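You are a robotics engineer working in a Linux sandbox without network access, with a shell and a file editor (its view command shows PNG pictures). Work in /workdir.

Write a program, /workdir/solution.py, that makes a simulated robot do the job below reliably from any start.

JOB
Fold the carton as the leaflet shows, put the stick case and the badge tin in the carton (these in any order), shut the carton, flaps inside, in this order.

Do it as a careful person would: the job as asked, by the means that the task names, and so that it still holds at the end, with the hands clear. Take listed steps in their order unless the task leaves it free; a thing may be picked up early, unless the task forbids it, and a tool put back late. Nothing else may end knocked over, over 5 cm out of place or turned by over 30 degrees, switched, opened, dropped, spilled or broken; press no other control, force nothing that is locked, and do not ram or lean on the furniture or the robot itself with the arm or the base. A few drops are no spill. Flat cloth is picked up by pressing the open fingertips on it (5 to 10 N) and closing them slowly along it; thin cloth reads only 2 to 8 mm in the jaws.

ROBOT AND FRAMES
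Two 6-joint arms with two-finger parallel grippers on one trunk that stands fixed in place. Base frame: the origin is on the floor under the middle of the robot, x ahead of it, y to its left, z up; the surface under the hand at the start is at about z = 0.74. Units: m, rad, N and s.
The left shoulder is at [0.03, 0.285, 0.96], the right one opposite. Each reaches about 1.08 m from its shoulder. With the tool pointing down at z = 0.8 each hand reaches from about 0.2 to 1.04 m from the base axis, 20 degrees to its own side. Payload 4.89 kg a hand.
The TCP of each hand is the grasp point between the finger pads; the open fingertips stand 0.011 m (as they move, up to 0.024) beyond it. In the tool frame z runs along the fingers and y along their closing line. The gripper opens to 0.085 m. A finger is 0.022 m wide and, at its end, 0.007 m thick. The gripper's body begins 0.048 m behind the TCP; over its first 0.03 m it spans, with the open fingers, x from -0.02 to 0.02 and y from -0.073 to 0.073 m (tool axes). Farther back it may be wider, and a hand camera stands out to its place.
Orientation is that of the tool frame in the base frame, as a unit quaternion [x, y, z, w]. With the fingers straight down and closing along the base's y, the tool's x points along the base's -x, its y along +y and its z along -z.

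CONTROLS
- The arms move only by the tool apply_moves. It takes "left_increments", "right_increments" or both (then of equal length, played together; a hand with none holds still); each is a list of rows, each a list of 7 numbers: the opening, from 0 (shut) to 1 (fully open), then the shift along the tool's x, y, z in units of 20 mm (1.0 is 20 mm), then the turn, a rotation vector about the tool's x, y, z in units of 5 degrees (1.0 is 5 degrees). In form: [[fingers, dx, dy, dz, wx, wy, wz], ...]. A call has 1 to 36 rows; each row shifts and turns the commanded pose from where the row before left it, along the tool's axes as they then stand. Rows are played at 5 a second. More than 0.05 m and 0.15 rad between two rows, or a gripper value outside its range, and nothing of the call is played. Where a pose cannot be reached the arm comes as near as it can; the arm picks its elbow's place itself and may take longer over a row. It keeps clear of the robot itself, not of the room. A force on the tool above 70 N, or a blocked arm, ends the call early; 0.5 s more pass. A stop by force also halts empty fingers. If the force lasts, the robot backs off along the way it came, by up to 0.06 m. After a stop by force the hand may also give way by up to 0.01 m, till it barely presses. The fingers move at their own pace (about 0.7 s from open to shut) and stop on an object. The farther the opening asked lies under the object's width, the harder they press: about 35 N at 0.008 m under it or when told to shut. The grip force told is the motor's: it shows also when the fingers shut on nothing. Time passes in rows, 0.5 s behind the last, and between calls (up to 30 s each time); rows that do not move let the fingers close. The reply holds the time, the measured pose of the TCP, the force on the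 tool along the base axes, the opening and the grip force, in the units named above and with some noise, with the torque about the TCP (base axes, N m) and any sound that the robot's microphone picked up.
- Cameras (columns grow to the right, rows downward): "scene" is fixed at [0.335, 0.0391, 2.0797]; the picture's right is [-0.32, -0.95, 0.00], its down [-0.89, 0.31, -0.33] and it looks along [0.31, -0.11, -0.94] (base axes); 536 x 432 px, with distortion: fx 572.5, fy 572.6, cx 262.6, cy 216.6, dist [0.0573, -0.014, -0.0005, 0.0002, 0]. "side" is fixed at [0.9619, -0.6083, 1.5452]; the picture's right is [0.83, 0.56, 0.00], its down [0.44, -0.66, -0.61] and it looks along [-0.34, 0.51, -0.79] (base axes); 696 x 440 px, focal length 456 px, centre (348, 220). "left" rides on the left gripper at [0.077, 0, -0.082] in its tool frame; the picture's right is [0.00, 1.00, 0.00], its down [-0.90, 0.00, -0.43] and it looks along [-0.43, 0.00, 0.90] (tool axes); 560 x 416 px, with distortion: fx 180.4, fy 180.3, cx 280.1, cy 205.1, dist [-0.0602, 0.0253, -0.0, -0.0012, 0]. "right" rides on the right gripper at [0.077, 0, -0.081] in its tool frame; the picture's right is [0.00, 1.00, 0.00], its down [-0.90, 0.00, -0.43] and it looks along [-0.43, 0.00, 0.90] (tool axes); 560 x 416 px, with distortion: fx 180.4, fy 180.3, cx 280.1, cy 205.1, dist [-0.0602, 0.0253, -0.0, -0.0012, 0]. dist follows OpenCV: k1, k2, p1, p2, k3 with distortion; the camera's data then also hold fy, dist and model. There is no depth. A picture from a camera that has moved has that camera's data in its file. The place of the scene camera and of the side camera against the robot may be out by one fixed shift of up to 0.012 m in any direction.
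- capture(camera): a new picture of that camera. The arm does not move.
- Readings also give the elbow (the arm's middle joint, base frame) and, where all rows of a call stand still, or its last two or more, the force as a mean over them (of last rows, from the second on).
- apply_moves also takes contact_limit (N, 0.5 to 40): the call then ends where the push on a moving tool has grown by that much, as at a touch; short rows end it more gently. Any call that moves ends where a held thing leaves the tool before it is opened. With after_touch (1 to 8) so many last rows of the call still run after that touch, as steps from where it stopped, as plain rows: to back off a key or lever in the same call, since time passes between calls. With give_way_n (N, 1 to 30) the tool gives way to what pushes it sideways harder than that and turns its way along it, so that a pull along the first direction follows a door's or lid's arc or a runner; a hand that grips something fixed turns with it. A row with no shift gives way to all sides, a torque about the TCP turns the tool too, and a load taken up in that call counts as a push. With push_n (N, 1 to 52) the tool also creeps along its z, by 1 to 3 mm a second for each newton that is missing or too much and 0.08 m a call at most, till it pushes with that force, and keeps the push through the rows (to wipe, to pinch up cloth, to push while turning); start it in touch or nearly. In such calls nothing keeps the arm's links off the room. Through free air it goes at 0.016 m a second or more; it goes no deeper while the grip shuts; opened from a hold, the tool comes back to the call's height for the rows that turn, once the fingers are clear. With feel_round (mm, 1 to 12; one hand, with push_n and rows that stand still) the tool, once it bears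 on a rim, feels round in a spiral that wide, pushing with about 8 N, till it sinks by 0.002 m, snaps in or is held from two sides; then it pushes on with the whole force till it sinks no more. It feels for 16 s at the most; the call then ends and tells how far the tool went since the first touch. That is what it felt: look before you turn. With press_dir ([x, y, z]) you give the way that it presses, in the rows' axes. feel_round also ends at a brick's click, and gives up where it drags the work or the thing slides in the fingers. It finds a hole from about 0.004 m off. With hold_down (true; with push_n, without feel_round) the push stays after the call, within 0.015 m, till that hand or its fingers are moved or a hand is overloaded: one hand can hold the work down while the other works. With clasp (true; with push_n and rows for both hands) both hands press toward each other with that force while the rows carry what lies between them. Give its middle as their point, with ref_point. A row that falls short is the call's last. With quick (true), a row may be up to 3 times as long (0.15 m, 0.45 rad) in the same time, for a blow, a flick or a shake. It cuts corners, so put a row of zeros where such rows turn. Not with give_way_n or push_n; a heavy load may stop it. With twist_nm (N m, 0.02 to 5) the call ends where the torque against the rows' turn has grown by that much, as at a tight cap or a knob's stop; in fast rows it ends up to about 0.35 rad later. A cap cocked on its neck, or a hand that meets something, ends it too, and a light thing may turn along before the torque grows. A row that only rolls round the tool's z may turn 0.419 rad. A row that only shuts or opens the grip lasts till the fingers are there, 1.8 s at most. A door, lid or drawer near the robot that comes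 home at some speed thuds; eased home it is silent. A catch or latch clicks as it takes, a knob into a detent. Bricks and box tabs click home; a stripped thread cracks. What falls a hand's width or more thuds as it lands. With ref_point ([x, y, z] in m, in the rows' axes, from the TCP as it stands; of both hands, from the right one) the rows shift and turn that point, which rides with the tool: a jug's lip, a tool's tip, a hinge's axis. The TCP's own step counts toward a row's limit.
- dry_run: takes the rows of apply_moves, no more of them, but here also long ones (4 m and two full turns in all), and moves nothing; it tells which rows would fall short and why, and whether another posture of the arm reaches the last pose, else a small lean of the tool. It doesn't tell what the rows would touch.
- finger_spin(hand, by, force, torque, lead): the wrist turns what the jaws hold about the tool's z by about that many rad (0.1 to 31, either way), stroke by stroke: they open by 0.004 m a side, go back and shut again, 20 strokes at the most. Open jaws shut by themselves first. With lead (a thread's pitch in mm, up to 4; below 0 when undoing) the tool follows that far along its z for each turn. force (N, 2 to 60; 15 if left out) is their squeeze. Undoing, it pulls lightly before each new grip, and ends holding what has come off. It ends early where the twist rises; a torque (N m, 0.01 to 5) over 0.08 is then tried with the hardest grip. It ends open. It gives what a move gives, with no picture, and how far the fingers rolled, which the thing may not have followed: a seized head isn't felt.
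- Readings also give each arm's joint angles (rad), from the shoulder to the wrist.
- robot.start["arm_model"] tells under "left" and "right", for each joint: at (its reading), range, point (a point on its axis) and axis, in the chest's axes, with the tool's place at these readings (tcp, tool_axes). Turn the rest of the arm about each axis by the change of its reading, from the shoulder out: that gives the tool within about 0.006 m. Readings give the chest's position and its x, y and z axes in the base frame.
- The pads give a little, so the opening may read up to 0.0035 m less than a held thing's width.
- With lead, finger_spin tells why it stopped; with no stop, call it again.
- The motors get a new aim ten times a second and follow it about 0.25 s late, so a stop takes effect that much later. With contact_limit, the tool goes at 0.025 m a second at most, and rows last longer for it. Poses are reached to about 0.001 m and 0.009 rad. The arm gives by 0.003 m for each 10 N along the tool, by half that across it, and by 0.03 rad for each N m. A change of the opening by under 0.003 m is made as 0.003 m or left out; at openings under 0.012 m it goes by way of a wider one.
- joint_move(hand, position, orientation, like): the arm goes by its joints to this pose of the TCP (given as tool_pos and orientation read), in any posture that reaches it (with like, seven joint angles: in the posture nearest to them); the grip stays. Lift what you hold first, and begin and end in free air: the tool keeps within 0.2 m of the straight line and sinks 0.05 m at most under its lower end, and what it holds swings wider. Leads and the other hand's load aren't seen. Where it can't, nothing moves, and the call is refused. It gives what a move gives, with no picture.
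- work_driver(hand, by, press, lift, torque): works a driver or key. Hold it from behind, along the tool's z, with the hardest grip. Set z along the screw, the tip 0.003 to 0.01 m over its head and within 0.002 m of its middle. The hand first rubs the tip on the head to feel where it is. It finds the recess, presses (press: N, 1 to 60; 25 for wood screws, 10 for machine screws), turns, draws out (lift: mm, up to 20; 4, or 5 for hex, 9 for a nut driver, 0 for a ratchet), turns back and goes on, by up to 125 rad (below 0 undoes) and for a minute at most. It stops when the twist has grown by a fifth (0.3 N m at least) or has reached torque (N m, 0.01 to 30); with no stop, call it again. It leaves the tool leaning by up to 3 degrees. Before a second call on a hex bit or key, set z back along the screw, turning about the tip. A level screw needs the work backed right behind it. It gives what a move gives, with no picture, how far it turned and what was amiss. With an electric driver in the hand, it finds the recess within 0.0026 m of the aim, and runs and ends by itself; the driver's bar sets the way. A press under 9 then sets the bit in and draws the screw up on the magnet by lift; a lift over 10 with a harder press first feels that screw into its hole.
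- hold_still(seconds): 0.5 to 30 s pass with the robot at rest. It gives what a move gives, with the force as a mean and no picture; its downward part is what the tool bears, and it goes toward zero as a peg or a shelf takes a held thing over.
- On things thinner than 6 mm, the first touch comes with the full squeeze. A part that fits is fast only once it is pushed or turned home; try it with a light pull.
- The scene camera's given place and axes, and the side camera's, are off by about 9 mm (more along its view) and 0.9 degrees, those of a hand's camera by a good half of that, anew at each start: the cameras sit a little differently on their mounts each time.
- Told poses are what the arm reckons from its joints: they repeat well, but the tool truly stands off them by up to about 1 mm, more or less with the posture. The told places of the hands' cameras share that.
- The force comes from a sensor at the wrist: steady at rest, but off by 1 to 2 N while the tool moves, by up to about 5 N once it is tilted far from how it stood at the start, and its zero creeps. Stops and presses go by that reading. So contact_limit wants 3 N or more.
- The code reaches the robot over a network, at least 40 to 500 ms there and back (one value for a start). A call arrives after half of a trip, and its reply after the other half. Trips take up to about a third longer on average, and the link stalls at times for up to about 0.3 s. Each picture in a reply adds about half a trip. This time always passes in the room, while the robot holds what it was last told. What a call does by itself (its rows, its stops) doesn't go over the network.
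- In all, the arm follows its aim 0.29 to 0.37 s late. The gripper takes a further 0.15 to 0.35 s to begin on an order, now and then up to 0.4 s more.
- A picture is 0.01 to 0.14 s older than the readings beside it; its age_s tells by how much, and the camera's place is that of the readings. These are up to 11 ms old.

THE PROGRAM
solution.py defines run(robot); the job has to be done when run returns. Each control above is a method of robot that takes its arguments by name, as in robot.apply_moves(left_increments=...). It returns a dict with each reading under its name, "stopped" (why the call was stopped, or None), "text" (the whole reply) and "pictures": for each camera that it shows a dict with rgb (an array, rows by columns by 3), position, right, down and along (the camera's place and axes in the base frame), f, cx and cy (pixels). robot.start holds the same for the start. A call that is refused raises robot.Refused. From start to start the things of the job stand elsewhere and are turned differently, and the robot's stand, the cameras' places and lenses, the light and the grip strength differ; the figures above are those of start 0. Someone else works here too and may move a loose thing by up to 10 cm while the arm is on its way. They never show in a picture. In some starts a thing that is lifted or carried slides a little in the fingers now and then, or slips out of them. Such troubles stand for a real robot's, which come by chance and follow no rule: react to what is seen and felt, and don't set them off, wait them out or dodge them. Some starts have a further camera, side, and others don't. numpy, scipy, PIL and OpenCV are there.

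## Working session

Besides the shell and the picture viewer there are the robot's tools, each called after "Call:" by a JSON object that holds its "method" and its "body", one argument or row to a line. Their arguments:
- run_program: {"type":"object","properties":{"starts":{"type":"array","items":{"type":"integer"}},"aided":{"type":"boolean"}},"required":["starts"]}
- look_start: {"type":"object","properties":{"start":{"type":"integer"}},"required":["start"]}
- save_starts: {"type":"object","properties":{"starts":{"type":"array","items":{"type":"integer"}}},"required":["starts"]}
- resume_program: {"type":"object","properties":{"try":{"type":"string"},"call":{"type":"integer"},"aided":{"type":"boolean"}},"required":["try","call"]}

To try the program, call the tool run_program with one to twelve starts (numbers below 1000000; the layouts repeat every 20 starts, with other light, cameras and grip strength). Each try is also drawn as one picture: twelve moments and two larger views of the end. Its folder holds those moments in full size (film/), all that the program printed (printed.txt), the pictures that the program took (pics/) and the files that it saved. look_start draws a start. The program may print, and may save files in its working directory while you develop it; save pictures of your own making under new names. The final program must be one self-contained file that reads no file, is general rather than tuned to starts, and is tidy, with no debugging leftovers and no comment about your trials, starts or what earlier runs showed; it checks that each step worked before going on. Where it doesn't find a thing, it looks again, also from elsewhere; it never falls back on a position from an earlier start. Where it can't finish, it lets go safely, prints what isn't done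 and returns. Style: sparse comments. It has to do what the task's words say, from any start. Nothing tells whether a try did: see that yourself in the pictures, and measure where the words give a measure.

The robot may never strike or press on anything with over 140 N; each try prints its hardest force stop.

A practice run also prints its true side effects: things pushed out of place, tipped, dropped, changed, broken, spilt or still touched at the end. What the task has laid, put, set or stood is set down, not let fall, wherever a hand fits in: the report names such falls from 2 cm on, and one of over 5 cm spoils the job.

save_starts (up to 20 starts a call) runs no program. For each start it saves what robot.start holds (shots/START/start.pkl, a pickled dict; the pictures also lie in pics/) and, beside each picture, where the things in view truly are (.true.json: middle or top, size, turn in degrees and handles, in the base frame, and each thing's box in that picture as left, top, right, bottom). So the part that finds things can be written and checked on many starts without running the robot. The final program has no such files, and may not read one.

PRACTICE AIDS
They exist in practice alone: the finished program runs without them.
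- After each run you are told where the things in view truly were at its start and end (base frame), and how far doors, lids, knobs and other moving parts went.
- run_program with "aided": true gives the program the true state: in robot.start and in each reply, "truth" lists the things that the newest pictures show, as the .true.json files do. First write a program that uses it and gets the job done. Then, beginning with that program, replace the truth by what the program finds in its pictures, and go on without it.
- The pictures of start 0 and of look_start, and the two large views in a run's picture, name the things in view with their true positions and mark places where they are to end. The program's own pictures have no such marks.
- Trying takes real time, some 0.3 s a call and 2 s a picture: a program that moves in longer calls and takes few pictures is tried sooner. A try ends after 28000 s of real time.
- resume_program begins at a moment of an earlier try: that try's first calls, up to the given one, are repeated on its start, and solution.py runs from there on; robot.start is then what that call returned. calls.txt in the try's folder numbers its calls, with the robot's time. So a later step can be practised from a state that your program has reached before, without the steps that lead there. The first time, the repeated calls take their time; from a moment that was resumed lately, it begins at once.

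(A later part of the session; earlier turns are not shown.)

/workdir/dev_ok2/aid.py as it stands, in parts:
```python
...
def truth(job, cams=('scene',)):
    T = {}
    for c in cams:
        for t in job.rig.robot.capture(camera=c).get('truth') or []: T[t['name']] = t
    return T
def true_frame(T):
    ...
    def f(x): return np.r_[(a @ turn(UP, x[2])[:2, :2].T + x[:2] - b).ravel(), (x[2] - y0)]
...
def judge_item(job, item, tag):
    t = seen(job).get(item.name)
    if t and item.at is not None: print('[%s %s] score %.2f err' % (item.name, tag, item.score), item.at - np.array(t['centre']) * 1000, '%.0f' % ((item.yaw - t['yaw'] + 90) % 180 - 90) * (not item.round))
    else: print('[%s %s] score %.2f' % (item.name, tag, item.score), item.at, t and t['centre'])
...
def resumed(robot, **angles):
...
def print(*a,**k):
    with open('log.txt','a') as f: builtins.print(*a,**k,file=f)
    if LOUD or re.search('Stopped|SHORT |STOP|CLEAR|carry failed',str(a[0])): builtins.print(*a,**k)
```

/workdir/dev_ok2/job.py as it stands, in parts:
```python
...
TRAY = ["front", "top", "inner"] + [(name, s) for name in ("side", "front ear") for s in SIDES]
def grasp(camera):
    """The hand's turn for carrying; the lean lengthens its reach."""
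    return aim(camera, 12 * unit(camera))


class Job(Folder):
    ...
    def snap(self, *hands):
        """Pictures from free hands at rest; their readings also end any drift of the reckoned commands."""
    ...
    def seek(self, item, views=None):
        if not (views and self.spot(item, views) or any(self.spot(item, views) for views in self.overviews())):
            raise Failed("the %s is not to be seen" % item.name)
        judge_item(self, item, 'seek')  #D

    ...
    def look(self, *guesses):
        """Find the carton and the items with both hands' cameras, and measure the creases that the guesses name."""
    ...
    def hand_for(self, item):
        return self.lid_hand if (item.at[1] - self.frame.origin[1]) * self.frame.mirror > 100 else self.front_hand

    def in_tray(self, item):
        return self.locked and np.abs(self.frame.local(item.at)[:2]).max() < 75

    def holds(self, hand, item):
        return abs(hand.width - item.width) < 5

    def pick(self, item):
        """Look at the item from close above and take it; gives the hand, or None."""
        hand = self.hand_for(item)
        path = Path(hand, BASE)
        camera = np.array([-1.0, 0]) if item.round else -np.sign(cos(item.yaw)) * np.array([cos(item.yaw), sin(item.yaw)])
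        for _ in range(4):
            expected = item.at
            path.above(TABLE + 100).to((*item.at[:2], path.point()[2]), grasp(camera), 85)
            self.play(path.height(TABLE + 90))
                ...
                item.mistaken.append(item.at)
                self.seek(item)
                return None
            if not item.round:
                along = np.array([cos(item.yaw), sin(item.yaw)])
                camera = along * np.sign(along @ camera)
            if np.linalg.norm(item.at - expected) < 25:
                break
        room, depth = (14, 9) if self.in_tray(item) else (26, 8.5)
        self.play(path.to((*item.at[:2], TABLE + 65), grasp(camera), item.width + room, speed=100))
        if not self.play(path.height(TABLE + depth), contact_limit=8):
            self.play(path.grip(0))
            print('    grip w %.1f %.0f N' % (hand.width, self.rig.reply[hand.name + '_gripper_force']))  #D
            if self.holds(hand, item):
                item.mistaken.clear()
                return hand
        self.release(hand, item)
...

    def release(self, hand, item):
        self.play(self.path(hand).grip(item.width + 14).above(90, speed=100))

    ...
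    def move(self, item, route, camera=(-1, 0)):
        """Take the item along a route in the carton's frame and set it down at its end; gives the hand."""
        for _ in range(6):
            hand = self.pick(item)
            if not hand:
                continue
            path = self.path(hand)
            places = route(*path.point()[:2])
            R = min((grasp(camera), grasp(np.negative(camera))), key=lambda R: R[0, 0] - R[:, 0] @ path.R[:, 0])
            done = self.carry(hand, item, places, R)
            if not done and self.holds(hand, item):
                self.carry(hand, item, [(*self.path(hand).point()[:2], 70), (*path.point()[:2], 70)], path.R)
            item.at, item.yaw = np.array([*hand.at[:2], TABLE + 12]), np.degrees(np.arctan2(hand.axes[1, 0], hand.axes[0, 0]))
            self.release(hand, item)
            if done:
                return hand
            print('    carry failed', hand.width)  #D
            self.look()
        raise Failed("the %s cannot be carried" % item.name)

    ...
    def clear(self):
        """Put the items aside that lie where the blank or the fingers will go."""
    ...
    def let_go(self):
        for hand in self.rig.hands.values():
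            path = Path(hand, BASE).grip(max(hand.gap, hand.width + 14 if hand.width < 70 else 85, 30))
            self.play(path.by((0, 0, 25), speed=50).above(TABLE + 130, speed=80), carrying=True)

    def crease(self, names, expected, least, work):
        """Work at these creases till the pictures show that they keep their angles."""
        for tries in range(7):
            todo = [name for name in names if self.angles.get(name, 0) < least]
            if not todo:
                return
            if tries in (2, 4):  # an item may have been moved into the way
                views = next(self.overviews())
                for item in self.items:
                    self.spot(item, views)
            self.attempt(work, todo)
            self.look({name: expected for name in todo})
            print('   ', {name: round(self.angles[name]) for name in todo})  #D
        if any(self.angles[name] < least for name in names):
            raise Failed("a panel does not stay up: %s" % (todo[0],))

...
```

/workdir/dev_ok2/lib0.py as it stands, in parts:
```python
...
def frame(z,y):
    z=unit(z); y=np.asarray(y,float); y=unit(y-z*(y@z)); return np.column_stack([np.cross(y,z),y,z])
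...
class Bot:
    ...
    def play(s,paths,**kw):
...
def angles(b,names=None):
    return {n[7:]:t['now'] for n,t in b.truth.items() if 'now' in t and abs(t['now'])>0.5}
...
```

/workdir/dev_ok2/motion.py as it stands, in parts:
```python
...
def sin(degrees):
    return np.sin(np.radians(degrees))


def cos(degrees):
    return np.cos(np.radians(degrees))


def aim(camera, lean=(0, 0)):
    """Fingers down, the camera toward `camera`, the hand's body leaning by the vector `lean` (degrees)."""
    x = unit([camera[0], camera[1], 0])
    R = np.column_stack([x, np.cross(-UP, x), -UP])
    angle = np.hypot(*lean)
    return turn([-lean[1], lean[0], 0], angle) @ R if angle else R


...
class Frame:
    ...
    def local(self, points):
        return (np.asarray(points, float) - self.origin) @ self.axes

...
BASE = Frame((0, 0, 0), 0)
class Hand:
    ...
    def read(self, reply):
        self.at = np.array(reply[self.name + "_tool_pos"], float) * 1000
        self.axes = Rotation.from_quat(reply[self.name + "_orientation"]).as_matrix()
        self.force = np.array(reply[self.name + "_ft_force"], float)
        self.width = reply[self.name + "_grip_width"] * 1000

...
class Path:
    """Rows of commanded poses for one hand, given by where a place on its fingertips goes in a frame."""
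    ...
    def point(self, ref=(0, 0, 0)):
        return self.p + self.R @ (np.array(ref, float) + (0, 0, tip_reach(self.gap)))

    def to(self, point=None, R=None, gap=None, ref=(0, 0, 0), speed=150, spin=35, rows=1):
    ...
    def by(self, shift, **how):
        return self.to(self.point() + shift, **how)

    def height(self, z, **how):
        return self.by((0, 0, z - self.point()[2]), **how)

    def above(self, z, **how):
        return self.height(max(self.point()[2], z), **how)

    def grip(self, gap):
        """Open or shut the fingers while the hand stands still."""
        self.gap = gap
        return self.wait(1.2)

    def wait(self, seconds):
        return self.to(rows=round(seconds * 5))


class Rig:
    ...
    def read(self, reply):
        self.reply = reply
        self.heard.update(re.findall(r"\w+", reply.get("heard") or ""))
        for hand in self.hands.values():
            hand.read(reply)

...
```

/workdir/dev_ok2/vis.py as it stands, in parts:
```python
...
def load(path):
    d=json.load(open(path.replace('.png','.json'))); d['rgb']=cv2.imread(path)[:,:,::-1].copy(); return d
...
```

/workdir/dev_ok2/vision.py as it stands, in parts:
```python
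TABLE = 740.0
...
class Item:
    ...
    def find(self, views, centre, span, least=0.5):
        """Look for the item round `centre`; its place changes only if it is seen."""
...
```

View /workdir/pics/leaf.png

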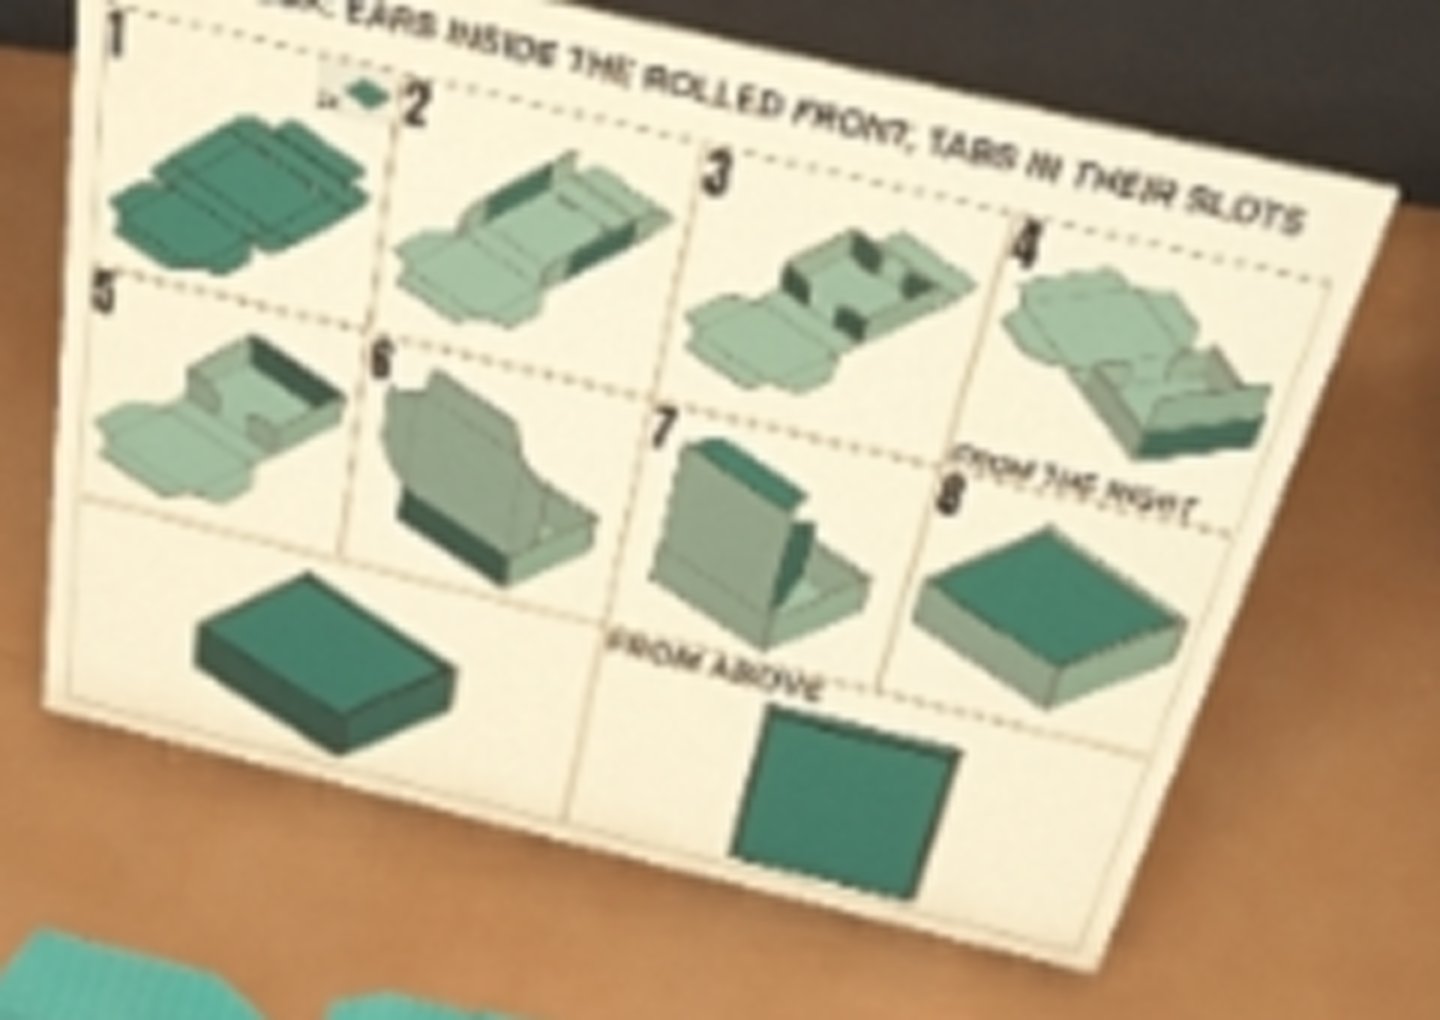

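```bash
cd /workdir && ./final && (python3 -m pyflakes solution.py 2>&1 | head); grep -nE 'feel\(|judge|sys\.|Spy|#D' solution.py; awk 'length>130' solution.py | wc -l
```

```text
1263 solution.py
python3.13: No module named pyflakes
333:    """An undistorted picture whose colours are judged against the table's."""
11
```

Call:
{"method": "run_program", "body": {
  "starts": [101,111,118]
}}

```text
start 101: the program ran to its end; ended at 823 s after 347 calls; force stops 0; side effects: none; picture: runs/066_start101/film.png
truly, at the start (base frame, m): carton middle [0.693, 0.011, 0.741], turned 33.0 degrees; stick case middle [0.911, -0.181, 0.748], turned -40.0 degrees; carton inside top [0.692, 0.012, 0.743], turned 33.0 degrees; badge tin middle [0.724, 0.427, 0.748], turned 15.0 degrees; carton left front ear middle [0.661, -0.133, 0.741], turned to -0.0 degrees (shut 90.0, open 0.0); carton lid flap middle [0.536, 0.251, 0.741], turned to 0.0 degrees (shut 90.0, open 0.0); carton inner wall middle [0.779, -0.119, 0.741], turned to 0.0 degrees (shut 90.0, open 0.0); carton lid middle [0.586, 0.175, 0.741], turned to -0.0 degrees (shut 90.0, open 0.0); carton wall top middle [0.764, -0.097, 0.741], turned to -0.0 degrees (shut 90.0, open 0.0); carton right lid wing middle [0.664, 0.229, 0.741], turned to 0.0 degrees (shut 90.0, open 0.0); carton front wall middle [0.749, -0.074, 0.741], turned to -0.0 degrees (shut 90.0, open 0.0); carton left lid wing middle [0.504, 0.125, 0.741], turned to 0.0 degrees (shut 90.0, open 0.0); carton left side middle [0.605, -0.048, 0.741], turned to 0.0 degrees (shut 90.0, open 0.0); carton back wall middle [0.638, 0.095, 0.741], turned to -0.0 degrees (shut 90.0, open 0.0); carton right back ear middle [0.726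, 0.152, 0.741], turned to 0.0 degrees (shut 90.0, open 0.0); carton left back ear middle [0.55, 0.036, 0.741], turned to 0.0 degrees (shut 90.0, open 0.0)
truly, at the end (base frame, m): carton middle [0.67, -0.064, 0.741], turned -1.0 degrees; stick case middle [0.646, -0.058, 0.751], turned -91.0 degrees; carton inside top [0.67, -0.062, 0.743], turned -1.0 degrees; badge tin middle [0.706, -0.061, 0.751], turned 13.0 degrees; carton wall top middle [0.669, -0.137, 0.79], turned to 88.6 degrees (shut 90.0, open 0.0); carton front wall middle [0.669, -0.141, 0.766], turned to 89.4 degrees (shut 90.0, open 0.0); carton inner wall middle [0.669, -0.134, 0.766], turned to 90.6 degrees (shut 90.0, open 0.0); carton left front ear middle [0.616, -0.136, 0.766], turned to 89.6 degrees (shut 90.0, open 0.0); carton lid flap middle [0.669, -0.129, 0.764], turned to 84.8 degrees (shut 90.0, open 0.0); carton right front ear middle [0.721, -0.138, 0.766], turned to 89.6 degrees (shut 90.0, open 0.0); carton lid middle [0.67, -0.057, 0.787], turned to 94.8 degrees (shut 90.0, open 0.0); carton left side middle [0.588, -0.063, 0.766], turned to 89.7 degrees (shut 90.0, open 0.0); carton left lid wing middle [0.593, -0.058, 0.768], turned to 90.3 degrees (shut 90.0, open 0.0); carton right lid wing middle [0.746, -0.06, 0.768], turned to 93.7 degrees (shut 90.0, open 0.0); carton right side middle [0.752, -0.065, 0.766], turned to 89.7 degrees (shut 90.0, open 0.0); carton left back ear middle [0.617, 0.01, 0.766], turned to 89.5 degrees (shut 90.0, open 0.0)
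truly, parts that move: carton left front ear turns from 90 (shut) to 0 (open) degrees: -0 at the start, -27.9 to 137.3 on the way, 89.6 at the end; carton lid flap turns from 90 (shut) to 0 (open) degrees: 0 at the start, 0 to 100.3 on the way, 84.8 at the end; carton inner wall turns from 90 (shut) to 0 (open) degrees: 0 at the start, 0 to 122.9 on the way, 90.6 at the end; carton lid turns from 90 (shut) to 0 (open) degrees: -0 at the start, -9.7 to 94.8 on the way, 94.8 at the end; carton wall top turns from 90 (shut) to 0 (open) degrees: -0 at the start, -0.2 to 94.9 on the way, 88.6 at the end; carton right lid wing turns from 90 (shut) to 0 (open) degrees: 0 at the start, 0 to 160.6 on the way, 93.7 at the end; carton front wall turns from 90 (shut) to 0 (open) degrees: -0 at the start, -0 to 92.2 on the way, 89.4 at the end; carton left lid wing turns from 90 (shut) to 0 (open) degrees: 0 at the start, 0 to 160.9 on the way, 90.3 at the end

start 111: the program ran to its end; ended at 897 s after 351 calls; force stops 0; side effects: none; picture: runs/066_start111/film.png
truly, at the start (base frame, m): carton middle [0.735, -0.037, 0.741], turned -7.0 degrees; stick case middle [0.765, -0.315, 0.748], turned -65.0 degrees; carton inside top [0.735, -0.035, 0.743], turned -7.0 degrees; badge tin middle [0.627, 0.274, 0.748], turned -135.0 degrees; carton left lid wing middle [0.666, 0.173, 0.741], turned to 0.0 degrees (shut 90.0, open 0.0); carton left back ear middle [0.643, 0.076, 0.741], turned to 0.0 degrees (shut 90.0, open 0.0); carton inner wall middle [0.715, -0.191, 0.741], turned to 0.0 degrees (shut 90.0, open 0.0); carton left front ear middle [0.617, -0.125, 0.741], turned to -0.0 degrees (shut 90.0, open 0.0); carton wall top middle [0.718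, -0.164, 0.741], turned to -0.0 degrees (shut 90.0, open 0.0); carton front wall middle [0.722, -0.137, 0.741], turned to -0.0 degrees (shut 90.0, open 0.0); carton left side middle [0.63, -0.023, 0.741], turned to -0.0 degrees (shut 90.0, open 0.0); carton lid middle [0.76, 0.158, 0.741], turned to 0.0 degrees (shut 90.0, open 0.0); carton back wall middle [0.748, 0.063, 0.741], turned to -0.0 degrees (shut 90.0, open 0.0); carton lid flap middle [0.772, 0.248, 0.741], turned to 0.0 degrees (shut 90.0, open 0.0); carton right front ear middle [0.826, -0.152, 0.741], turned to -0.0 degrees (shut 90.0, open 0.0)
truly, at the end (base frame, m): carton middle [0.718, 0.015, 0.741], turned -1.0 degrees; stick case middle [0.695, 0.021, 0.751], turned -91.0 degrees; carton inside top [0.718, 0.017, 0.743], turned -1.0 degrees; badge tin middle [0.754, 0.018, 0.751], turned -136.0 degrees; carton wall top middle [0.717, -0.058, 0.79], turned to 88.5 degrees (shut 90.0, open 0.0); carton front wall middle [0.717, -0.062, 0.766], turned to 89.4 degrees (shut 90.0, open 0.0); carton inner wall middle [0.717, -0.055, 0.766], turned to 90.7 degrees (shut 90.0, open 0.0); carton left front ear middle [0.665, -0.058, 0.766], turned to 89.6 degrees (shut 90.0, open 0.0); carton lid flap middle [0.718, -0.05, 0.764], turned to 84.9 degrees (shut 90.0, open 0.0); carton right front ear middle [0.77, -0.059, 0.766], turned to 89.6 degrees (shut 90.0, open 0.0); carton lid middle [0.718, 0.022, 0.787], turned to 94.8 degrees (shut 90.0, open 0.0); carton left side middle [0.636, 0.016, 0.766], turned to 89.6 degrees (shut 90.0, open 0.0); carton left lid wing middle [0.641, 0.021, 0.768], turned to 90.2 degrees (shut 90.0, open 0.0); carton right lid wing middle [0.794, 0.019, 0.768],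 turned to 94.1 degrees (shut 90.0, open 0.0); carton right side middle [0.8, 0.014, 0.766], turned to 89.6 degrees (shut 90.0, open 0.0); carton left back ear middle [0.664, 0.089, 0.766], turned to 89.5 degrees (shut 90.0, open 0.0)
truly, parts that move: carton left lid wing turns from 90 (shut) to 0 (open) degrees: 0 at the start, 0 to 161.6 on the way, 90.2 at the end; carton left back ear turns from 90 (shut) to 0 (open) degrees: 0 at the start, -27.9 to 136.5 on the way, 89.5 at the end; carton inner wall turns from 90 (shut) to 0 (open) degrees: 0 at the start, -0.1 to 120.9 on the way, 90.7 at the end; carton left front ear turns from 90 (shut) to 0 (open) degrees: -0 at the start, -27.9 to 137.4 on the way, 89.6 at the end; carton wall top turns from 90 (shut) to 0 (open) degrees: -0 at the start, -0 to 89 on the way, 88.5 at the end; carton front wall turns from 90 (shut) to 0 (open) degrees: -0 at the start, -0 to 92.4 on the way, 89.4 at the end; carton left side turns from 90 (shut) to 0 (open) degrees: -0 at the start, -0 to 146.7 on the way, 89.6 at the end; carton lid turns from 90 (shut) to 0 (open) degrees: 0 at the start, -10.6 to 94.8 on the way, 94.8 at the end

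start 118: the program ran to its end; ended at 913 s after 361 calls; force stops 0; side effects: none; picture: runs/066_start118/film.png
truly, at the start (base frame, m): carton middle [0.719, 0.034, 0.741], turned 131.0 degrees; stick case middle [0.735, -0.339, 0.748], turned 140.0 degrees; carton inside top [0.718, 0.033, 0.743], turned 131.0 degrees; badge tin middle [0.841, 0.3, 0.748], turned 81.0 degrees; carton left lid wing middle [0.631, -0.168, 0.741], turned to 0.0 degrees (shut 90.0, open 0.0); carton lid flap middle [0.502, -0.154, 0.741], turned to 0.0 degrees (shut 90.0, open 0.0); carton left back ear middle [0.712, -0.111, 0.741], turned to 0.0 degrees (shut 90.0, open 0.0); carton lid middle [0.571, -0.094, 0.741], turned to -0.0 degrees (shut 90.0, open 0.0); carton right front ear middle [0.728, 0.181, 0.741], turned to -0.0 degrees (shut 90.0, open 0.0); carton right side middle [0.65, 0.114, 0.741], turned to 0.0 degrees (shut 90.0, open 0.0); carton back wall middle [0.643, -0.032, 0.741], turned to -0.0 degrees (shut 90.0, open 0.0); carton right back ear middle [0.574, 0.048, 0.741], turned to 0.0 degrees (shut 90.0, open 0.0); carton right lid wing middle [0.506, -0.024, 0.741], turned to 0.0 degrees (shut 90.0, open 0.0); carton left side middle [0.788, -0.046, 0.741], turned to -0.0 degrees (shut 90.0, open 0.0)
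truly, at the end (base frame, m): carton middle [0.663, 0.094, 0.741], turned 178.0 degrees; stick case middle [0.639, 0.094, 0.751], turned 88.0 degrees; carton inside top [0.663, 0.092, 0.743], turned 178.0 degrees; badge tin middle [0.7, 0.089, 0.751], turned 79.0 degrees; carton wall top middle [0.665, 0.168, 0.79], turned to 88.5 degrees (shut 90.0, open 0.0); carton front wall middle [0.665, 0.171, 0.766], turned to 89.4 degrees (shut 90.0, open 0.0); carton right front ear middle [0.613, 0.169, 0.766], turned to 89.6 degrees (shut 90.0, open 0.0); carton inner wall middle [0.665, 0.164, 0.766], turned to 90.6 degrees (shut 90.0, open 0.0); carton lid flap middle [0.665, 0.159, 0.768], turned to 86.2 degrees (shut 90.0, open 0.0); carton left front ear middle [0.718, 0.166, 0.766], turned to 89.6 degrees (shut 90.0, open 0.0); carton lid middle [0.663, 0.087, 0.788], turned to 93.5 degrees (shut 90.0, open 0.0); carton right lid wing middle [0.586, 0.092, 0.77], turned to 89.9 degrees (shut 90.0, open 0.0); carton right side middle [0.581, 0.096, 0.766], turned to 89.4 degrees (shut 90.0, open 0.0); carton left lid wing middle [0.738, 0.087, 0.77], turned to 94.7 degrees (shut 90.0, open 0.0); carton left side middle [0.745, 0.092, 0.766], turned to 89.4 degrees (shut 90.0, open 0.0); carton right back ear middle [0.606, 0.022, 0.766], turned to 89.4 degrees (shut 90.0, open 0.0)
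truly, parts that move: carton left lid wing turns from 90 (shut) to 0 (open) degrees: 0 at the start, 0 to 162 on the way, 94.7 at the end; carton lid flap turns from 90 (shut) to 0 (open) degrees: 0 at the start, 0 to 104.1 on the way, 86.2 at the end; carton left back ear turns from 90 (shut) to 0 (open) degrees: 0 at the start, -23.5 to 137.9 on the way, 89.4 at the end; carton lid turns from 90 (shut) to 0 (open) degrees: -0 at the start, -9.7 to 93.5 on the way, 93.5 at the end; carton right front ear turns from 90 (shut) to 0 (open) degrees: -0 at the start, -28.7 to 138.6 on the way, 89.6 at the end; carton right side turns from 90 (shut) to 0 (open) degrees: 0 at the start, 0 to 146.9 on the way, 89.4 at the end; carton back wall turns from 90 (shut) to 0 (open) degrees: -0 at the start, -1.1 to 90.6 on the way, 87.4 at the end; carton right back ear turns from 90 (shut) to 0 (open) degrees: 0 at the start, -28.6 to 138.1 on the way, 89.4 at the end
```

```bash
cd /workdir && cp solution.py dev/solution_ok3.py; grep -E 'cal\]|^==|back' runs/065_start39/log.txt | cut -c1-160; grep -B3 -A3 'putting the stick' runs/065_start39/log.txt | cut -c1-160; awk '$2>600 && $2<680 && $4=="capture"' runs/065_start39/calls.txt | tr '\n' ';'
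```

```text
== finding the blank and making room for it
[cal] {'left': [4.83, -6.44, 2.52, -0.63, -0.05, -0.45], 'right': [0.62, -1.14, -2.49, -0.32, -0.26, -0.21]}
== folding the sides up
== folding the ears in
    {('back ear', -1): 78, ('back ear', 1): 82}
== rolling the front wall over the ears
== creasing the lid's flap and wings
== folding the back wall up
    {'back': 39}
== putting the stick case in
== putting the badge tin in
== shutting the carton
    {'back': 52, 'lid': 47, 'flap': 59}
    {'back': 88, 'lid': 93, 'flap': 87}
[look q 0.89] t=630 #52 err [2.2 2.2 0. ] at [ 613. -115.] -0.3 ebl=85 top=90 in=90 wl=91 
[look q 0.88] t=630 #52 err [2.2 2.2 0. ] at [ 613. -115.] -0.3  
    {'back': 39}
== putting the stick case in
    drift right [-1.7 -0.8  0.5] 0.2
[stick case close] score 0.80 err [3. 3. 4.] 2
    grip w 40.3 32 N
282 630.4 s capture;283 630.6 s capture;286 635.7 s capture;295 657.3 s capture;298 662.1 s capture;299 662.3 s capture;302 666.4 s capture;
```

```bash
cd /workdir && cat > dev/y10.py <<'E'
LOUD=False
TESTS=[('case',(-24,-72)),('case',(-24,-84)),('tin',(80,-8)),('tin',(90,-8)),('tin',(62,-8))]
DROP=[]
_carry=Job.carry
def state(self,item,cams):
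    T=truth(self,cams); t=T.get(item.name)
    return t and (self.frame.local(np.array(t['centre'])*1000).round(),t['yaw'],t.get('tilt')), 'carton' in T and self.frame.local(true_frame(T).origin).round()
def carry(self, hand, item, places, R):
    if DROP:
        u,v=DROP.pop(0)
        path=self.path(hand).height(66,speed=60).to((u,v,66),R,speed=120).wait(0.4)
        self.play(path,carrying=True); self.play(path.grip(item.width+8).grip(item.width))
        builtins.print('DROP',item.name,(u,v),state(self,item,('scene',hand.name))); print('DROP',item.name,(u,v))
        hand.width=0
        return False
    return _carry(self,hand,item,places,R)
Job.carry=carry
def run(robot):
    j=self=resumed(robot); j.locked=True; j.cheat=False; j.angles.update({n:90 for n in TRAY}); j.angles['lid']=0; j.tin.staged=True
    j.edge=j.frame.origin[0]-158
    for n,e in {'left': [4.83, -6.44, 2.52, -0.63, -0.05, -0.45], 'right': [0.62, -1.14, -2.49, -0.32, -0.26, -0.21]}.items(): j.cameras[n].error=np.array(e)
    for name,at in TESTS:
        item=getattr(j,name); DROP.append(at); t0=j.rig.reply['clock']
        try: j.load(item); r='ok'
        except (Failed,Blocked) as e: r='FAILED %s'%e; j.let_go()
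        builtins.print('  ->',r,'%.0f s'%(j.rig.reply['clock']-t0),state(j,item,('scene','left','right')))
E
./mk y10.py
```

```text
(no output)
```

Call:
{"method": "resume_program", "body": {
  "try": "065_start39",
  "call": 283,
  "aided": true
}}

```text
start 39: the program ran to its end; ended at 991 s after 246 calls; force stops 0; side effects: badge tin was let fall 3 cm into its place; picture: runs/067_start39/film.png
truly, at the start (base frame, m): carton middle [0.676, -0.133, 0.741], turned 31.0 degrees; stick case middle [0.592, -0.422, 0.748], turned -115.0 degrees; carton inside top [0.675, -0.131, 0.743], turned 31.0 degrees; badge tin middle [0.751, 0.154, 0.748], turned -24.0 degrees; carton left front ear middle [0.637, -0.275, 0.741], turned to -0.0 degrees (shut 90.0, open 0.0); carton right lid wing middle [0.656, 0.087, 0.741], turned to 0.0 degrees (shut 90.0, open 0.0); carton lid flap middle [0.529, 0.114, 0.741], turned to 0.0 degrees (shut 90.0, open 0.0); carton inner wall middle [0.755, -0.266, 0.741], turned to 0.0 degrees (shut 90.0, open 0.0); carton lid middle [0.575, 0.036, 0.741], turned to 0.0 degrees (shut 90.0, open 0.0); carton left side middle [0.585, -0.187, 0.741], turned to -0.0 degrees (shut 90.0, open 0.0); carton wall top middle [0.741, -0.243, 0.741], turned to -0.0 degrees (shut 90.0, open 0.0); carton front wall middle [0.727, -0.219, 0.741], turned to -0.0 degrees (shut 90.0, open 0.0); carton right back ear middle [0.715, 0.007, 0.741], turned to 0.0 degrees (shut 90.0, open 0.0); carton left lid wing middle [0.492, -0.01, 0.741], turned to 0.0 degrees (shut 90.0, open 0.0); carton back wall middle [0.624, -0.046, 0.741], turned to -0.0 degrees (shut 90.0, open 0.0); carton left back ear middle [0.534, -0.101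, 0.741], turned to 0.0 degrees (shut 90.0, open 0.0)
truly, at the end (base frame, m): carton middle [0.625, -0.106, 0.741], turned -1.0 degrees; stick case middle [0.604, -0.105, 0.751], turned -92.0 degrees; carton inside top [0.625, -0.104, 0.743], turned -1.0 degrees; badge tin middle [0.695, -0.114, 0.768], turned -82.0 degrees; carton right side middle [0.707, -0.107, 0.766], turned to 89.1 degrees (shut 90.0, open 0.0); carton right front ear middle [0.677, -0.18, 0.766], turned to 89.6 degrees (shut 90.0, open 0.0); carton wall top middle [0.624, -0.18, 0.79], turned to 89.5 degrees (shut 90.0, open 0.0); carton right back ear middle [0.681, -0.031, 0.766], turned to 84.7 degrees (shut 90.0, open 0.0); carton inner wall middle [0.624, -0.176, 0.766], turned to 89.7 degrees (shut 90.0, open 0.0); carton front wall middle [0.624, -0.183, 0.766], turned to 89.4 degrees (shut 90.0, open 0.0); carton right lid wing middle [0.703, 0.056, 0.83], turned to 95.2 degrees (shut 90.0, open 0.0); carton back wall middle [0.626, -0.01, 0.756], turned to 37.8 degrees (shut 90.0, open 0.0); carton left front ear middle [0.571, -0.179, 0.766], turned to 89.6 degrees (shut 90.0, open 0.0); carton left back ear middle [0.571, -0.03, 0.766], turned to 84.8 degrees (shut 90.0, open 0.0); carton left side middle [0.543, -0.105, 0.766], turned to 89.2 degrees (shut 90.0, open 0.0); carton lid middle [0.627, 0.066, 0.814], turned to -1.0 degrees (shut 90.0, open 0.0)
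truly, parts that move: carton left front ear turns from 90 (shut) to 0 (open) degrees: -0 at the start, -28.2 to 137.5 on the way, 89.6 at the end; carton right lid wing turns from 90 (shut) to 0 (open) degrees: 0 at the start, 0 to 161.6 on the way, 95.2 at the end; carton lid flap turns from 90 (shut) to 0 (open) degrees: 0 at the start, 0 to 98.1 on the way, 53.2 at the end; carton inner wall turns from 90 (shut) to 0 (open) degrees: 0 at the start, -0.1 to 120.8 on the way, 89.7 at the end; carton lid turns from 90 (shut) to 0 (open) degrees: 0 at the start, -9.2 to 0.3 on the way, -1 at the end; carton left side turns from 90 (shut) to 0 (open) degrees: -0 at the start, -0 to 146.8 on the way, 89.2 at the end; carton wall top turns from 90 (shut) to 0 (open) degrees: -0 at the start, -0.1 to 94.2 on the way, 89.5 at the end; carton front wall turns from 90 (shut) to 0 (open) degrees: -0 at the start, -0 to 92.1 on the way, 89.4 at the end
DROP stick case (-24, -72) ((array([ -22., -116.,   33.]), -90.0, 36), array([-0.,  0.,  0.]))
    carry failed 54.0
  -> ok 69 s ((array([-23.,   2.,  11.]), -90.0, 0), array([-3., -3.,  0.]))
DROP stick case (-24, -84) ((array([ -23., -120.,   32.]), -91.0, 35), array([-3., -2.,  0.]))
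    carry failed 54.0
  -> ok 68 s ((array([-22.,   0.,  11.]), -92.0, 0), array([-2., -2.,  0.]))
DROP badge tin (80, -8) ((array([68., -9., 28.]), -82.0, 86), array([-2., -2.,  0.]))
    carry failed 65.3
  -> FAILED the badge tin cannot be carried 91 s ((array([70., -7., 28.]), -82.0, 86), array([-1.,  0.,  0.]))
  -> FAILED the badge tin cannot be carried 66 s ((array([74., -5., 28.]), -82.0, 85), array([3., 2., 0.]))
  -> FAILED the badge tin cannot be carried 66 s ((array([77.,  1., 28.]), -82.0, 85), array([6., 8., 0.]))
```

```bash
cd /workdir && grep -v drift runs/067_start39/log.txt | cut -c1-120 | sed -n '1,48p'; ls runs/067_start39/pics/*.png | wc -l; python3 - <<'E'
import pickle,glob,cv2,numpy as np
d='runs/067_start39'; log=pickle.load(open(d+'/log.pkl','rb')); F=sorted(glob.glob(d+'/pics/*.png'))
print(len(log),len(F),[f.split('/')[-1][:-4] for f in F[:60]])
E
```

```text
    HEARD {'taken': ''}
[resumed] t=631 sl=89 sr=89 efl=90 efr=90 ebl=85 fw=89 top=90 in=90 flap=53 wl=91 wr=95 | at [ 612.6 -114.6] -0.3 tilt 0
[stick case close] score 0.80 err [3. 2. 4.] 1
    grip w 40.1 32 N
DROP stick case (-24, -72)
    carry failed 54.0
[look q 0.38] t=659 #8 err [ 0.  -0.2 -0. ] at [ 613. -114.] -0.3 bw=39 
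[look q 0.48] t=666 #12 err [ 4.6  0.  -0.6] at [ 613. -114.] -0.3  
[stick case close] score 0.58 err [ -0.2   2.7 -21. ] 3
    grip w 40.3 32 N
[look q 0.41] t=699 #16 err [ 2.6  2.5 -0.2] at [ 613. -114.] -0.3  
[stick case loaded] score 0.78 err [0.3 4.4 1. ] -1
[stick case close] score 0.79 err [0.3 4.4 1. ] -1
    grip w 40.1 32 N
DROP stick case (-24, -84)
    carry failed 54.0
[look q 0.38] t=728 #24 err [2.4 2.5 0.1] at [ 613. -114.] -0.6  
[look q 0.46] t=735 #28 err [ 4.7 -0.4  0. ] at [ 613. -114.] -0.7  
[stick case close] score 0.61 err [  0.4   2.3 -20. ] 3
    grip w 40.1 32 N
[look q 0.43] t=768 #32 err [ 2.5  2.1 -0.2] at [ 613. -114.] -0.5  
[stick case loaded] score 0.79 err [-0.1  4.2  1. ] 1
[badge tin close] score 0.84 err [1. 0. 4.] 
    grip w 50.9 31 N
DROP badge tin (80, -8)
    carry failed 65.3
[look q 0.39] t=793 #40 err [ 2.5  2.1 -0.2] at [ 613. -114.] -0.5  
[look q 0.42] t=800 #44 err [ 5.4  0.3 -0.2] at [ 613. -114.] -0.5  
[badge tin close] score 0.70 err [ 12.7   2.7 -16. ] 
[badge tin close] score 0.70 err [ 11.7   3.7 -16. ] 
[badge tin close] score 0.68 err [ 12.7   1.7 -16. ] 
[badge tin close] score 0.69 err [ 11.7   2.7 -16. ] 
[badge tin close] score 0.70 err [ 12.7   1.7 -16. ] 
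[badge tin close] score 0.70 err [ 10.7   3.7 -16. ] 
[badge tin close] score 0.67 err [ 12.7   2.7 -16. ] 
[badge tin close] score 0.68 err [ 13.7   0.7 -16. ] 
[badge tin close] score 0.70 err [ 12.7   1.7 -16. ] 
[badge tin close] score 0.68 err [ 12.7   3.7 -16. ] 
[badge tin close] score 0.68 err [ 13.7   0.7 -16. ] 
[badge tin close] score 0.70 err [ 12.7   0.7 -16. ] 
[badge tin close] score 0.69 err [ 13.7   2.7 -16. ] 
[badge tin close] score 0.68 err [ 13.7   0.7 -16. ] 
[badge tin close] score 0.69 err [ 13.7  -1.3 -16. ] 
[badge tin close] score 0.69 err [ 14.7   1.7 -16. ] 
[badge tin close] score 0.69 err [ 13.7   1.7 -16. ] 
73
70 73 ['329_left', '330_left', '331_right', '332_scene', '333_left', '334_right', '337_right', '343_scene', '344_right', '348_right', '349_left', '352_left', '353_right', '356_left', '357_right', '360_right', '370_right', '373_right', '374_left', '375_scene', '376_left', '377_right', '380_right', '386_scene', '387_right', '391_right', '392_left', '395_left', '396_right', '399_left', '400_right', '403_right', '413_right', '416_right', '417_left', '418_scene', '419_left', '420_right', '423_right', '429_scene', '430_right', '434_right', '435_left', '438_left', '439_right', '442_left', '443_right', '446_right', '453_right', '460_right', '468_right', '475_right', '482_scene', '483_left', '484_right', '487_right', '494_right', '501_right', '508_right', '515_right']
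```

```bash
cd /workdir && python3 - <<'E'
s=open('dev/job.py').read()
a=s.index('    def pick(self, item):'); b=s.index('    def release(self')
s=s[:a]+'''    def inspect(self, hand, item):
        """Look at the item from close above; gives the side that the camera is on, or None if the item is not there."""
        path = Path(hand, BASE)
        camera = np.array([-1.0, 0]) if item.round else -np.sign(cos(item.yaw)) * np.array([cos(item.yaw), sin(item.yaw)])
        for _ in range(4):
            expected = item.at
            path.above(TABLE + 100).to((*item.at[:2], path.point()[2]), grasp(camera), 85)
            self.play(path.height(TABLE + 90))
            seen = item.find(self.snap(hand), item.at, (140, 140), 0.42)
            judge_item(self, item, 'close')  #D
            if not seen:
                item.mistaken.append(item.at)
                self.seek(item)
                return None
            if not item.round:
                along = np.array([cos(item.yaw), sin(item.yaw)])
                camera = along * np.sign(along @ camera)
            if np.linalg.norm(item.at - expected) < 25:
                break
        return camera

    def pick(self, hand, item):
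        camera = self.inspect(hand, item)
        if camera is None:
            return False
        room, depth = (14, 9) if self.in_tray(item) else (26, 8.5)
        path = Path(hand, BASE)
        self.play(path.to((*item.at[:2], TABLE + 65), grasp(camera), item.width + room, speed=100))
        if not self.play(path.height(TABLE + depth), contact_limit=8):
            self.play(path.grip(0))
            print('    grip w %.1f %.0f N' % (hand.width, self.rig.reply[hand.name + '_gripper_force']))  #D
            if self.holds(hand, item):
                item.mistaken.clear()
                return True
        self.release(hand, item)
        return False

    def dislodge(self, hand, item):
        """Feel for an item that has landed by a wall of the tray and draw it away, so that it lies flat and free."""
        camera = self.inspect(hand, item)
        if camera is None:
            return
        place = self.frame.local(item.at + (*camera * 8, 0))  # what stands high seems farther from the camera
        gaps = np.abs(place[:2]) - (81.5, 73)
        wall = np.argmax(gaps)
        away = np.eye(3)[wall] * np.sign(place[wall] * gaps[wall])
        place += away * max(20 - abs(gaps[wall]), 0)
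        path = self.path(hand)
        self.play(path.to((*place[:2], 80), aim((-1, 0)), 0))
        self.play(path.height(10), contact_limit=5)
        print('    dislodge', place, away, path.point()[2])  #D
        if path.point()[2] > 25 or abs(gaps[wall]) < item.width / 2 + 14:
            path.by((0, 0, -2.5)).by(away * 30, speed=25)
        self.play(path.above(90, speed=100), carrying=True)
        self.look()

'''+s[b:]
s=s.replace('''        for _ in range(6):
            hand = self.pick(item)
            if not hand:
                continue
''','''        for tries in range(7):
            if tries and self.by_tray(item, 140):
                self.dislodge(self.hand_for(item), item)
            hand = self.hand_for(item)
            if not self.pick(hand, item):
                continue
''')
s=s.replace('''    def in_tray(self, item):
        return self.locked and np.abs(self.frame.local(item.at)[:2]).max() < 75
''','''    def by_tray(self, item, distance):
        return self.locked and np.abs(self.frame.local(item.at)[:2]).max() < distance
''').replace("self.in_tray(item)","self.by_tray(item, 75)")
open('dev/job.py','w').write(s)
s=open('dev/y10.py').read()
s=s.replace("j.angles['lid']=0;","j.angles.update({'lid':0,'back':39,('back ear',1):85});")
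s=s.replace("TESTS=[('case',(-24,-72)),('case',(-24,-84)),('tin',(80,-8)),('tin',(90,-8)),('tin',(62,-8))]","TESTS=[('case',(80,-10)),('case',(88,-10)),('case',(66,-10)),('case',(-24,-50)),('tin',(80,-8)),('tin',(90,-8)),('tin',(64,-8)),('tin',(38,-62)),('tin',(38,-82)),('tin',(5,-8))]")
open('dev/y10.py','w').write(s)
E
./mk y10.py
```

```text
(no output)
```

Call:
{"method": "resume_program", "body": {
  "try": "065_start39",
  "call": 283,
  "aided": true
}}

```text
start 39: the program ran to its end; ended at 1263 s after 466 calls; force stops 1, the hardest at 70 N; side effects: stick case was let fall 4 cm into its place; picture: runs/068_start39/film.png
truly, at the start (base frame, m): carton middle [0.676, -0.133, 0.741], turned 31.0 degrees; stick case middle [0.592, -0.422, 0.748], turned -115.0 degrees; carton inside top [0.675, -0.131, 0.743], turned 31.0 degrees; badge tin middle [0.751, 0.154, 0.748], turned -24.0 degrees; carton left front ear middle [0.637, -0.275, 0.741], turned to -0.0 degrees (shut 90.0, open 0.0); carton right lid wing middle [0.656, 0.087, 0.741], turned to 0.0 degrees (shut 90.0, open 0.0); carton lid flap middle [0.529, 0.114, 0.741], turned to 0.0 degrees (shut 90.0, open 0.0); carton inner wall middle [0.755, -0.266, 0.741], turned to 0.0 degrees (shut 90.0, open 0.0); carton lid middle [0.575, 0.036, 0.741], turned to 0.0 degrees (shut 90.0, open 0.0); carton left side middle [0.585, -0.187, 0.741], turned to -0.0 degrees (shut 90.0, open 0.0); carton wall top middle [0.741, -0.243, 0.741], turned to -0.0 degrees (shut 90.0, open 0.0); carton front wall middle [0.727, -0.219, 0.741], turned to -0.0 degrees (shut 90.0, open 0.0); carton right back ear middle [0.715, 0.007, 0.741], turned to 0.0 degrees (shut 90.0, open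 0.0); carton left lid wing middle [0.492, -0.01, 0.741], turned to 0.0 degrees (shut 90.0, open 0.0); carton back wall middle [0.624, -0.046, 0.741], turned to -0.0 degrees (shut 90.0, open 0.0); carton left back ear middle [0.534, -0.101, 0.741], turned to 0.0 degrees (shut 90.0, open 0.0)
truly, at the end (base frame, m): carton middle [0.613, -0.108, 0.741], turned 1.0 degrees; stick case middle [0.725, -0.117, 0.76], turned -80.0 degrees; carton inside top [0.613, -0.107, 0.743], turned 1.0 degrees; badge tin middle [0.722, -0.114, 0.788], turned 47.0 degrees; carton lid flap middle [0.611, 0.12, 0.877], turned to 53.2 degrees (shut 90.0, open 0.0); carton right lid wing middle [0.687, 0.056, 0.831], turned to 95.2 degrees (shut 90.0, open 0.0); carton lid middle [0.611, 0.063, 0.814], turned to -0.9 degrees (shut 90.0, open 0.0); carton left lid wing middle [0.535, 0.054, 0.831], turned to 91.1 degrees (shut 90.0, open 0.0); carton wall top middle [0.614, -0.182, 0.79], turned to 89.2 degrees (shut 90.0, open 0.0); carton inner wall middle [0.614, -0.178, 0.766], turned to 90.0 degrees (shut 90.0, open 0.0); carton front wall middle [0.614, -0.185, 0.766], turned to 89.4 degrees (shut 90.0, open 0.0); carton right side middle [0.695, -0.107, 0.766], turned to 89.7 degrees (shut 90.0, open 0.0); carton left front ear middle [0.562, -0.182, 0.766], turned to 89.6 degrees (shut 90.0, open 0.0); carton left side middle [0.531, -0.109, 0.766], turned to 89.2 degrees (shut 90.0, open 0.0); carton right back ear middle [0.667, -0.032, 0.766], turned to 85.5 degrees (shut 90.0, open 0.0); carton left back ear middle [0.557, -0.033, 0.766], turned to 84.9 degrees (shut 90.0, open 0.0)
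truly, parts that move: carton left front ear turns from 90 (shut) to 0 (open) degrees: -0 at the start, -0 to 89.6 on the way, 89.6 at the end; carton right lid wing turns from 90 (shut) to 0 (open) degrees: 0 at the start, 0 to 95.3 on the way, 95.2 at the end; carton lid flap turns from 90 (shut) to 0 (open) degrees: 0 at the start, 0 to 53.2 on the way, 53.2 at the end; carton inner wall turns from 90 (shut) to 0 (open) degrees: 0 at the start, 0 to 90 on the way, 90 at the end; carton lid turns from 90 (shut) to 0 (open) degrees: 0 at the start, -1 to 0 on the way, -0.9 at the end; carton left side turns from 90 (shut) to 0 (open) degrees: -0 at the start, -0 to 89.3 on the way, 89.2 at the end; carton wall top turns from 90 (shut) to 0 (open) degrees: -0 at the start, -0 to 89.6 on the way, 89.2 at the end; carton front wall turns from 90 (shut) to 0 (open) degrees: -0 at the start, -0 to 89.4 on the way, 89.4 at the end
DROP stick case (80, -10) ((array([ 63., -16.,  23.]), -89.0, 90), array([-0.,  0.,  0.]))
    carry failed 54.0
  -> ok 126 s ((array([-24.,  -7.,  11.]), -89.0, 180), array([-2., -2.,  0.]))
DROP stick case (88, -10) ((array([110.,   2.,  20.]), -80.0, 90), array([-2., -2.,  0.]))
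    carry failed 54.0
  -> FAILED the stick case is not to be seen 57 s ((array([109.,   2.,  20.]), -80.0, 90), array([-2., -2.,  0.]))
  -> FAILED the stick case is not to be seen 30 s ((array([109.,   2.,  20.]), -80.0, 90), array([-2., -2.,  0.]))
  -> FAILED the stick case is not to be seen 30 s ((array([109.,   2.,  20.]), -80.0, 90), array([-2., -2.,  0.]))
STOP stopped in row 1 (right hand): the force on the tool passed its limit 
  -> FAILED stopped in row 1 (right hand): the force on the tool passed its limit at 70 N (the readings are from after the stop); the commanded pose is now the measured one 18 s ((array([171.,  56.,   8.]), 39.0, 0), array([-2., -2.,  0.]))
DROP badge tin (66, -10) ((array([ 12., -11.,  11.]), 141.0, 180), array([-2., -2.,  0.]))
    carry failed 65.3
DROP badge tin (-24, -50) ((array([-29., -49.,  28.]), 154.0, 126), array([-2., -2.,  0.]))
    carry failed 65.5
DROP badge tin (80, -8) ((array([28., -6., 11.]), 44.0, 0), array([-2.,  4.,  0.]))
    carry failed 65.5
DROP badge tin (90, -8) ((array([92., -8., 55.]), 47.0, 17), array([-2., -2.,  0.]))
    carry failed 65.3
  -> FAILED the badge tin cannot be carried 226 s ((array([107., -10.,  48.]), 47.0, 0), array([-2., -2.,  0.]))
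  -> FAILED the badge tin is not to be seen 65 s ((array([107., -10.,  48.]), 47.0, 0), array([-2., -2.,  0.]))
  -> FAILED the badge tin is not to be seen 26 s ((array([107., -10.,  48.]), 47.0, 0), array([-2., -2.,  0.]))
  -> FAILED the badge tin is not to be seen 27 s ((array([107., -10.,  48.]), 47.0, 0), array([-2., -2.,  0.]))
  -> FAILED the badge tin is not to be seen 27 s ((array([107., -10.,  48.]), 47.0, 0), array([-2., -2.,  0.]))
```

```bash
cd /workdir && grep -v drift runs/068_start39/log.txt | cut -c1-130 | sed -n '3,75p'
```

```text
[stick case close] score 0.81 err [2. 2. 4.] 1
    grip w 40.3 32 N
DROP stick case (80, -10)
    carry failed 54.0
[look q 0.91] t=660 #8 err [ 2.   2.2 -0. ] at [ 613. -115.] -0.3  
[stick case close] score 0.50 err [  1.1  38.1 -11. ] -2
[stick case close] score 0.47 err [  7.1   0.1 -11. ] 0
[stick case close] score 0.50 err [  4.1   7.1 -11. ] 0
    dislodge [ 61.5 -19.   12. ] [-1. -0. -0.] 43.38568064360961
[look q 0.89] t=683 #13 err [2.3 2.1 0.1] at [ 613. -114.] -0.3  
[stick case close] score 0.48 err [  0.1 -26.9 -11. ] -9
    grip w 17.3 32 N
[stick case close] score 0.53 err [ 10.1  47.1 -11. ] 6
[stick case close] score 0.50 err [ -1.9  24.1 -11. ] 6
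[stick case close] score 0.51 err [ -0.9  31.1 -11. ] 4
    dislodge [44.7  4.5 12. ] [-1. -0. -0.] 43.386302388460415
[look q 0.90] t=725 #19 err [ 1.8  2.4 -0. ] at [ 613. -116.] 1.0  
[stick case close] score 0.79 err [2.1 6.1 1. ] 1
    grip w 40.1 31 N
[look q 0.88] t=756 #23 err [ 1.7  2.2 -0.1] at [ 613. -116.] 1.0  
[stick case loaded] score 0.79 err [-0.2  5.1  1. ] 0
[stick case close] score 0.75 err [ 0.8 -0.9  1. ] 1
    grip w 40.3 32 N
DROP stick case (88, -10)
    carry failed 54.0
[look q 0.90] t=784 #31 err [ 2.1  2.  -0. ] at [ 613. -116.] 1.0  
[stick case close] score 0.40 err [-22.4  -6.6  -8. ] -9
[stick case close] score 0.16 err [-22.4  -6.6  -8. ] -9
[stick case close] score 0.15 err [-22.4  -6.6  -8. ] -9
[badge tin close] score 0.83 err [5. 0. 4.] 
STOP stopped in row 1 (right hand): the force on the tool passed its limit 
[badge tin close] score 0.82 err [3. 3. 4.] 
[badge tin close] score 0.85 err [2. 0. 4.] 
    grip w 51.1 32 N
DROP badge tin (66, -10)
    carry failed 65.3
[look q 0.87] t=917 #77 err [ 2.2  2.3 -0.1] at [ 612. -116.] 1.1  
[badge tin close] score 0.81 err [0.9 0.1 1. ] 
    dislodge [  5.2 -10.7  12. ] [0. 1. 0.] 20.18591976432502
[look q 0.91] t=931 #80 err [ 2.1  2.  -0. ] at [ 612. -116.] 1.1  
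[badge tin close] score 0.81 err [1.9 0.1 1. ] 
    grip w 51.1 31 N
DROP badge tin (-24, -50)
    carry failed 65.5
[look q 0.88] t=955 #85 err [ 2.3  2.  -0. ] at [ 612. -116.] 1.1  
[badge tin close] score 0.55 err [ 25.2  -5.  -16. ] 
[badge tin close] score 0.72 err [  9.2  -2.  -16. ] 
    dislodge [-28.4 -50.9  12. ] [0. 1. 0.] 51.28563280483194
[look q 0.88] t=971 #89 err [2.2 2.4 0.3] at [ 612. -116.] 0.9  
[badge tin close] score 0.76 err [ 2.2 -1.   1. ] 
[badge tin close] score 0.76 err [3.2 0.  1. ] 
    dislodge [-35.3 -40.9  12. ] [0. 1. 0.] 20.18548932465512
[look q 0.89] t=994 #93 err [2.5 2.  0.7] at [ 613. -115.] 0.4  
[badge tin close] score 0.80 err [ 4.2 -1.   1. ] 
    grip w 50.9 32 N
DROP badge tin (80, -8)
    carry failed 65.5
[look q 0.89] t=1018 #98 err [2.2 1.5 0.2] at [ 613. -108.] 0.7  
[badge tin close] score 0.79 err [3.7 0.  1. ] 
    dislodge [ 23.  -11.8  12. ] [-1. -0. -0.] 20.085680630457624
[look q 0.90] t=1032 #101 err [2.2 1.6 0.2] at [ 613. -108.] 0.7  
[badge tin close] score 0.79 err [3.7 0.  1. ] 
    grip w 50.9 32 N
DROP badge tin (90, -8)
    carry failed 65.3
[look q 0.83] t=1056 #106 err [2.1 1.6 0.2] at [ 613. -108.] 0.7  
[badge tin close] score 0.53 err [ 58.3  -8.5 -43. ] 
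[badge tin close] score 0.42 err [ 58.3  -8.5 -43. ] 
[badge tin seek] score 0.61 err [ 19.6  15.  -43. ] 
[badge tin close] score 0.54 err [ 14.6  -1.  -43. ] 
[badge tin close] score 0.52 err [ 16.6   3.  -43. ] 
    dislodge [102.2  -5.1  12. ] [1. 0. 0.] 64.5858719440556
[look q 0.89] t=1096 #116 err [2.1 1.9 0.3] at [ 613. -108.] 0.8 bw=38 
```

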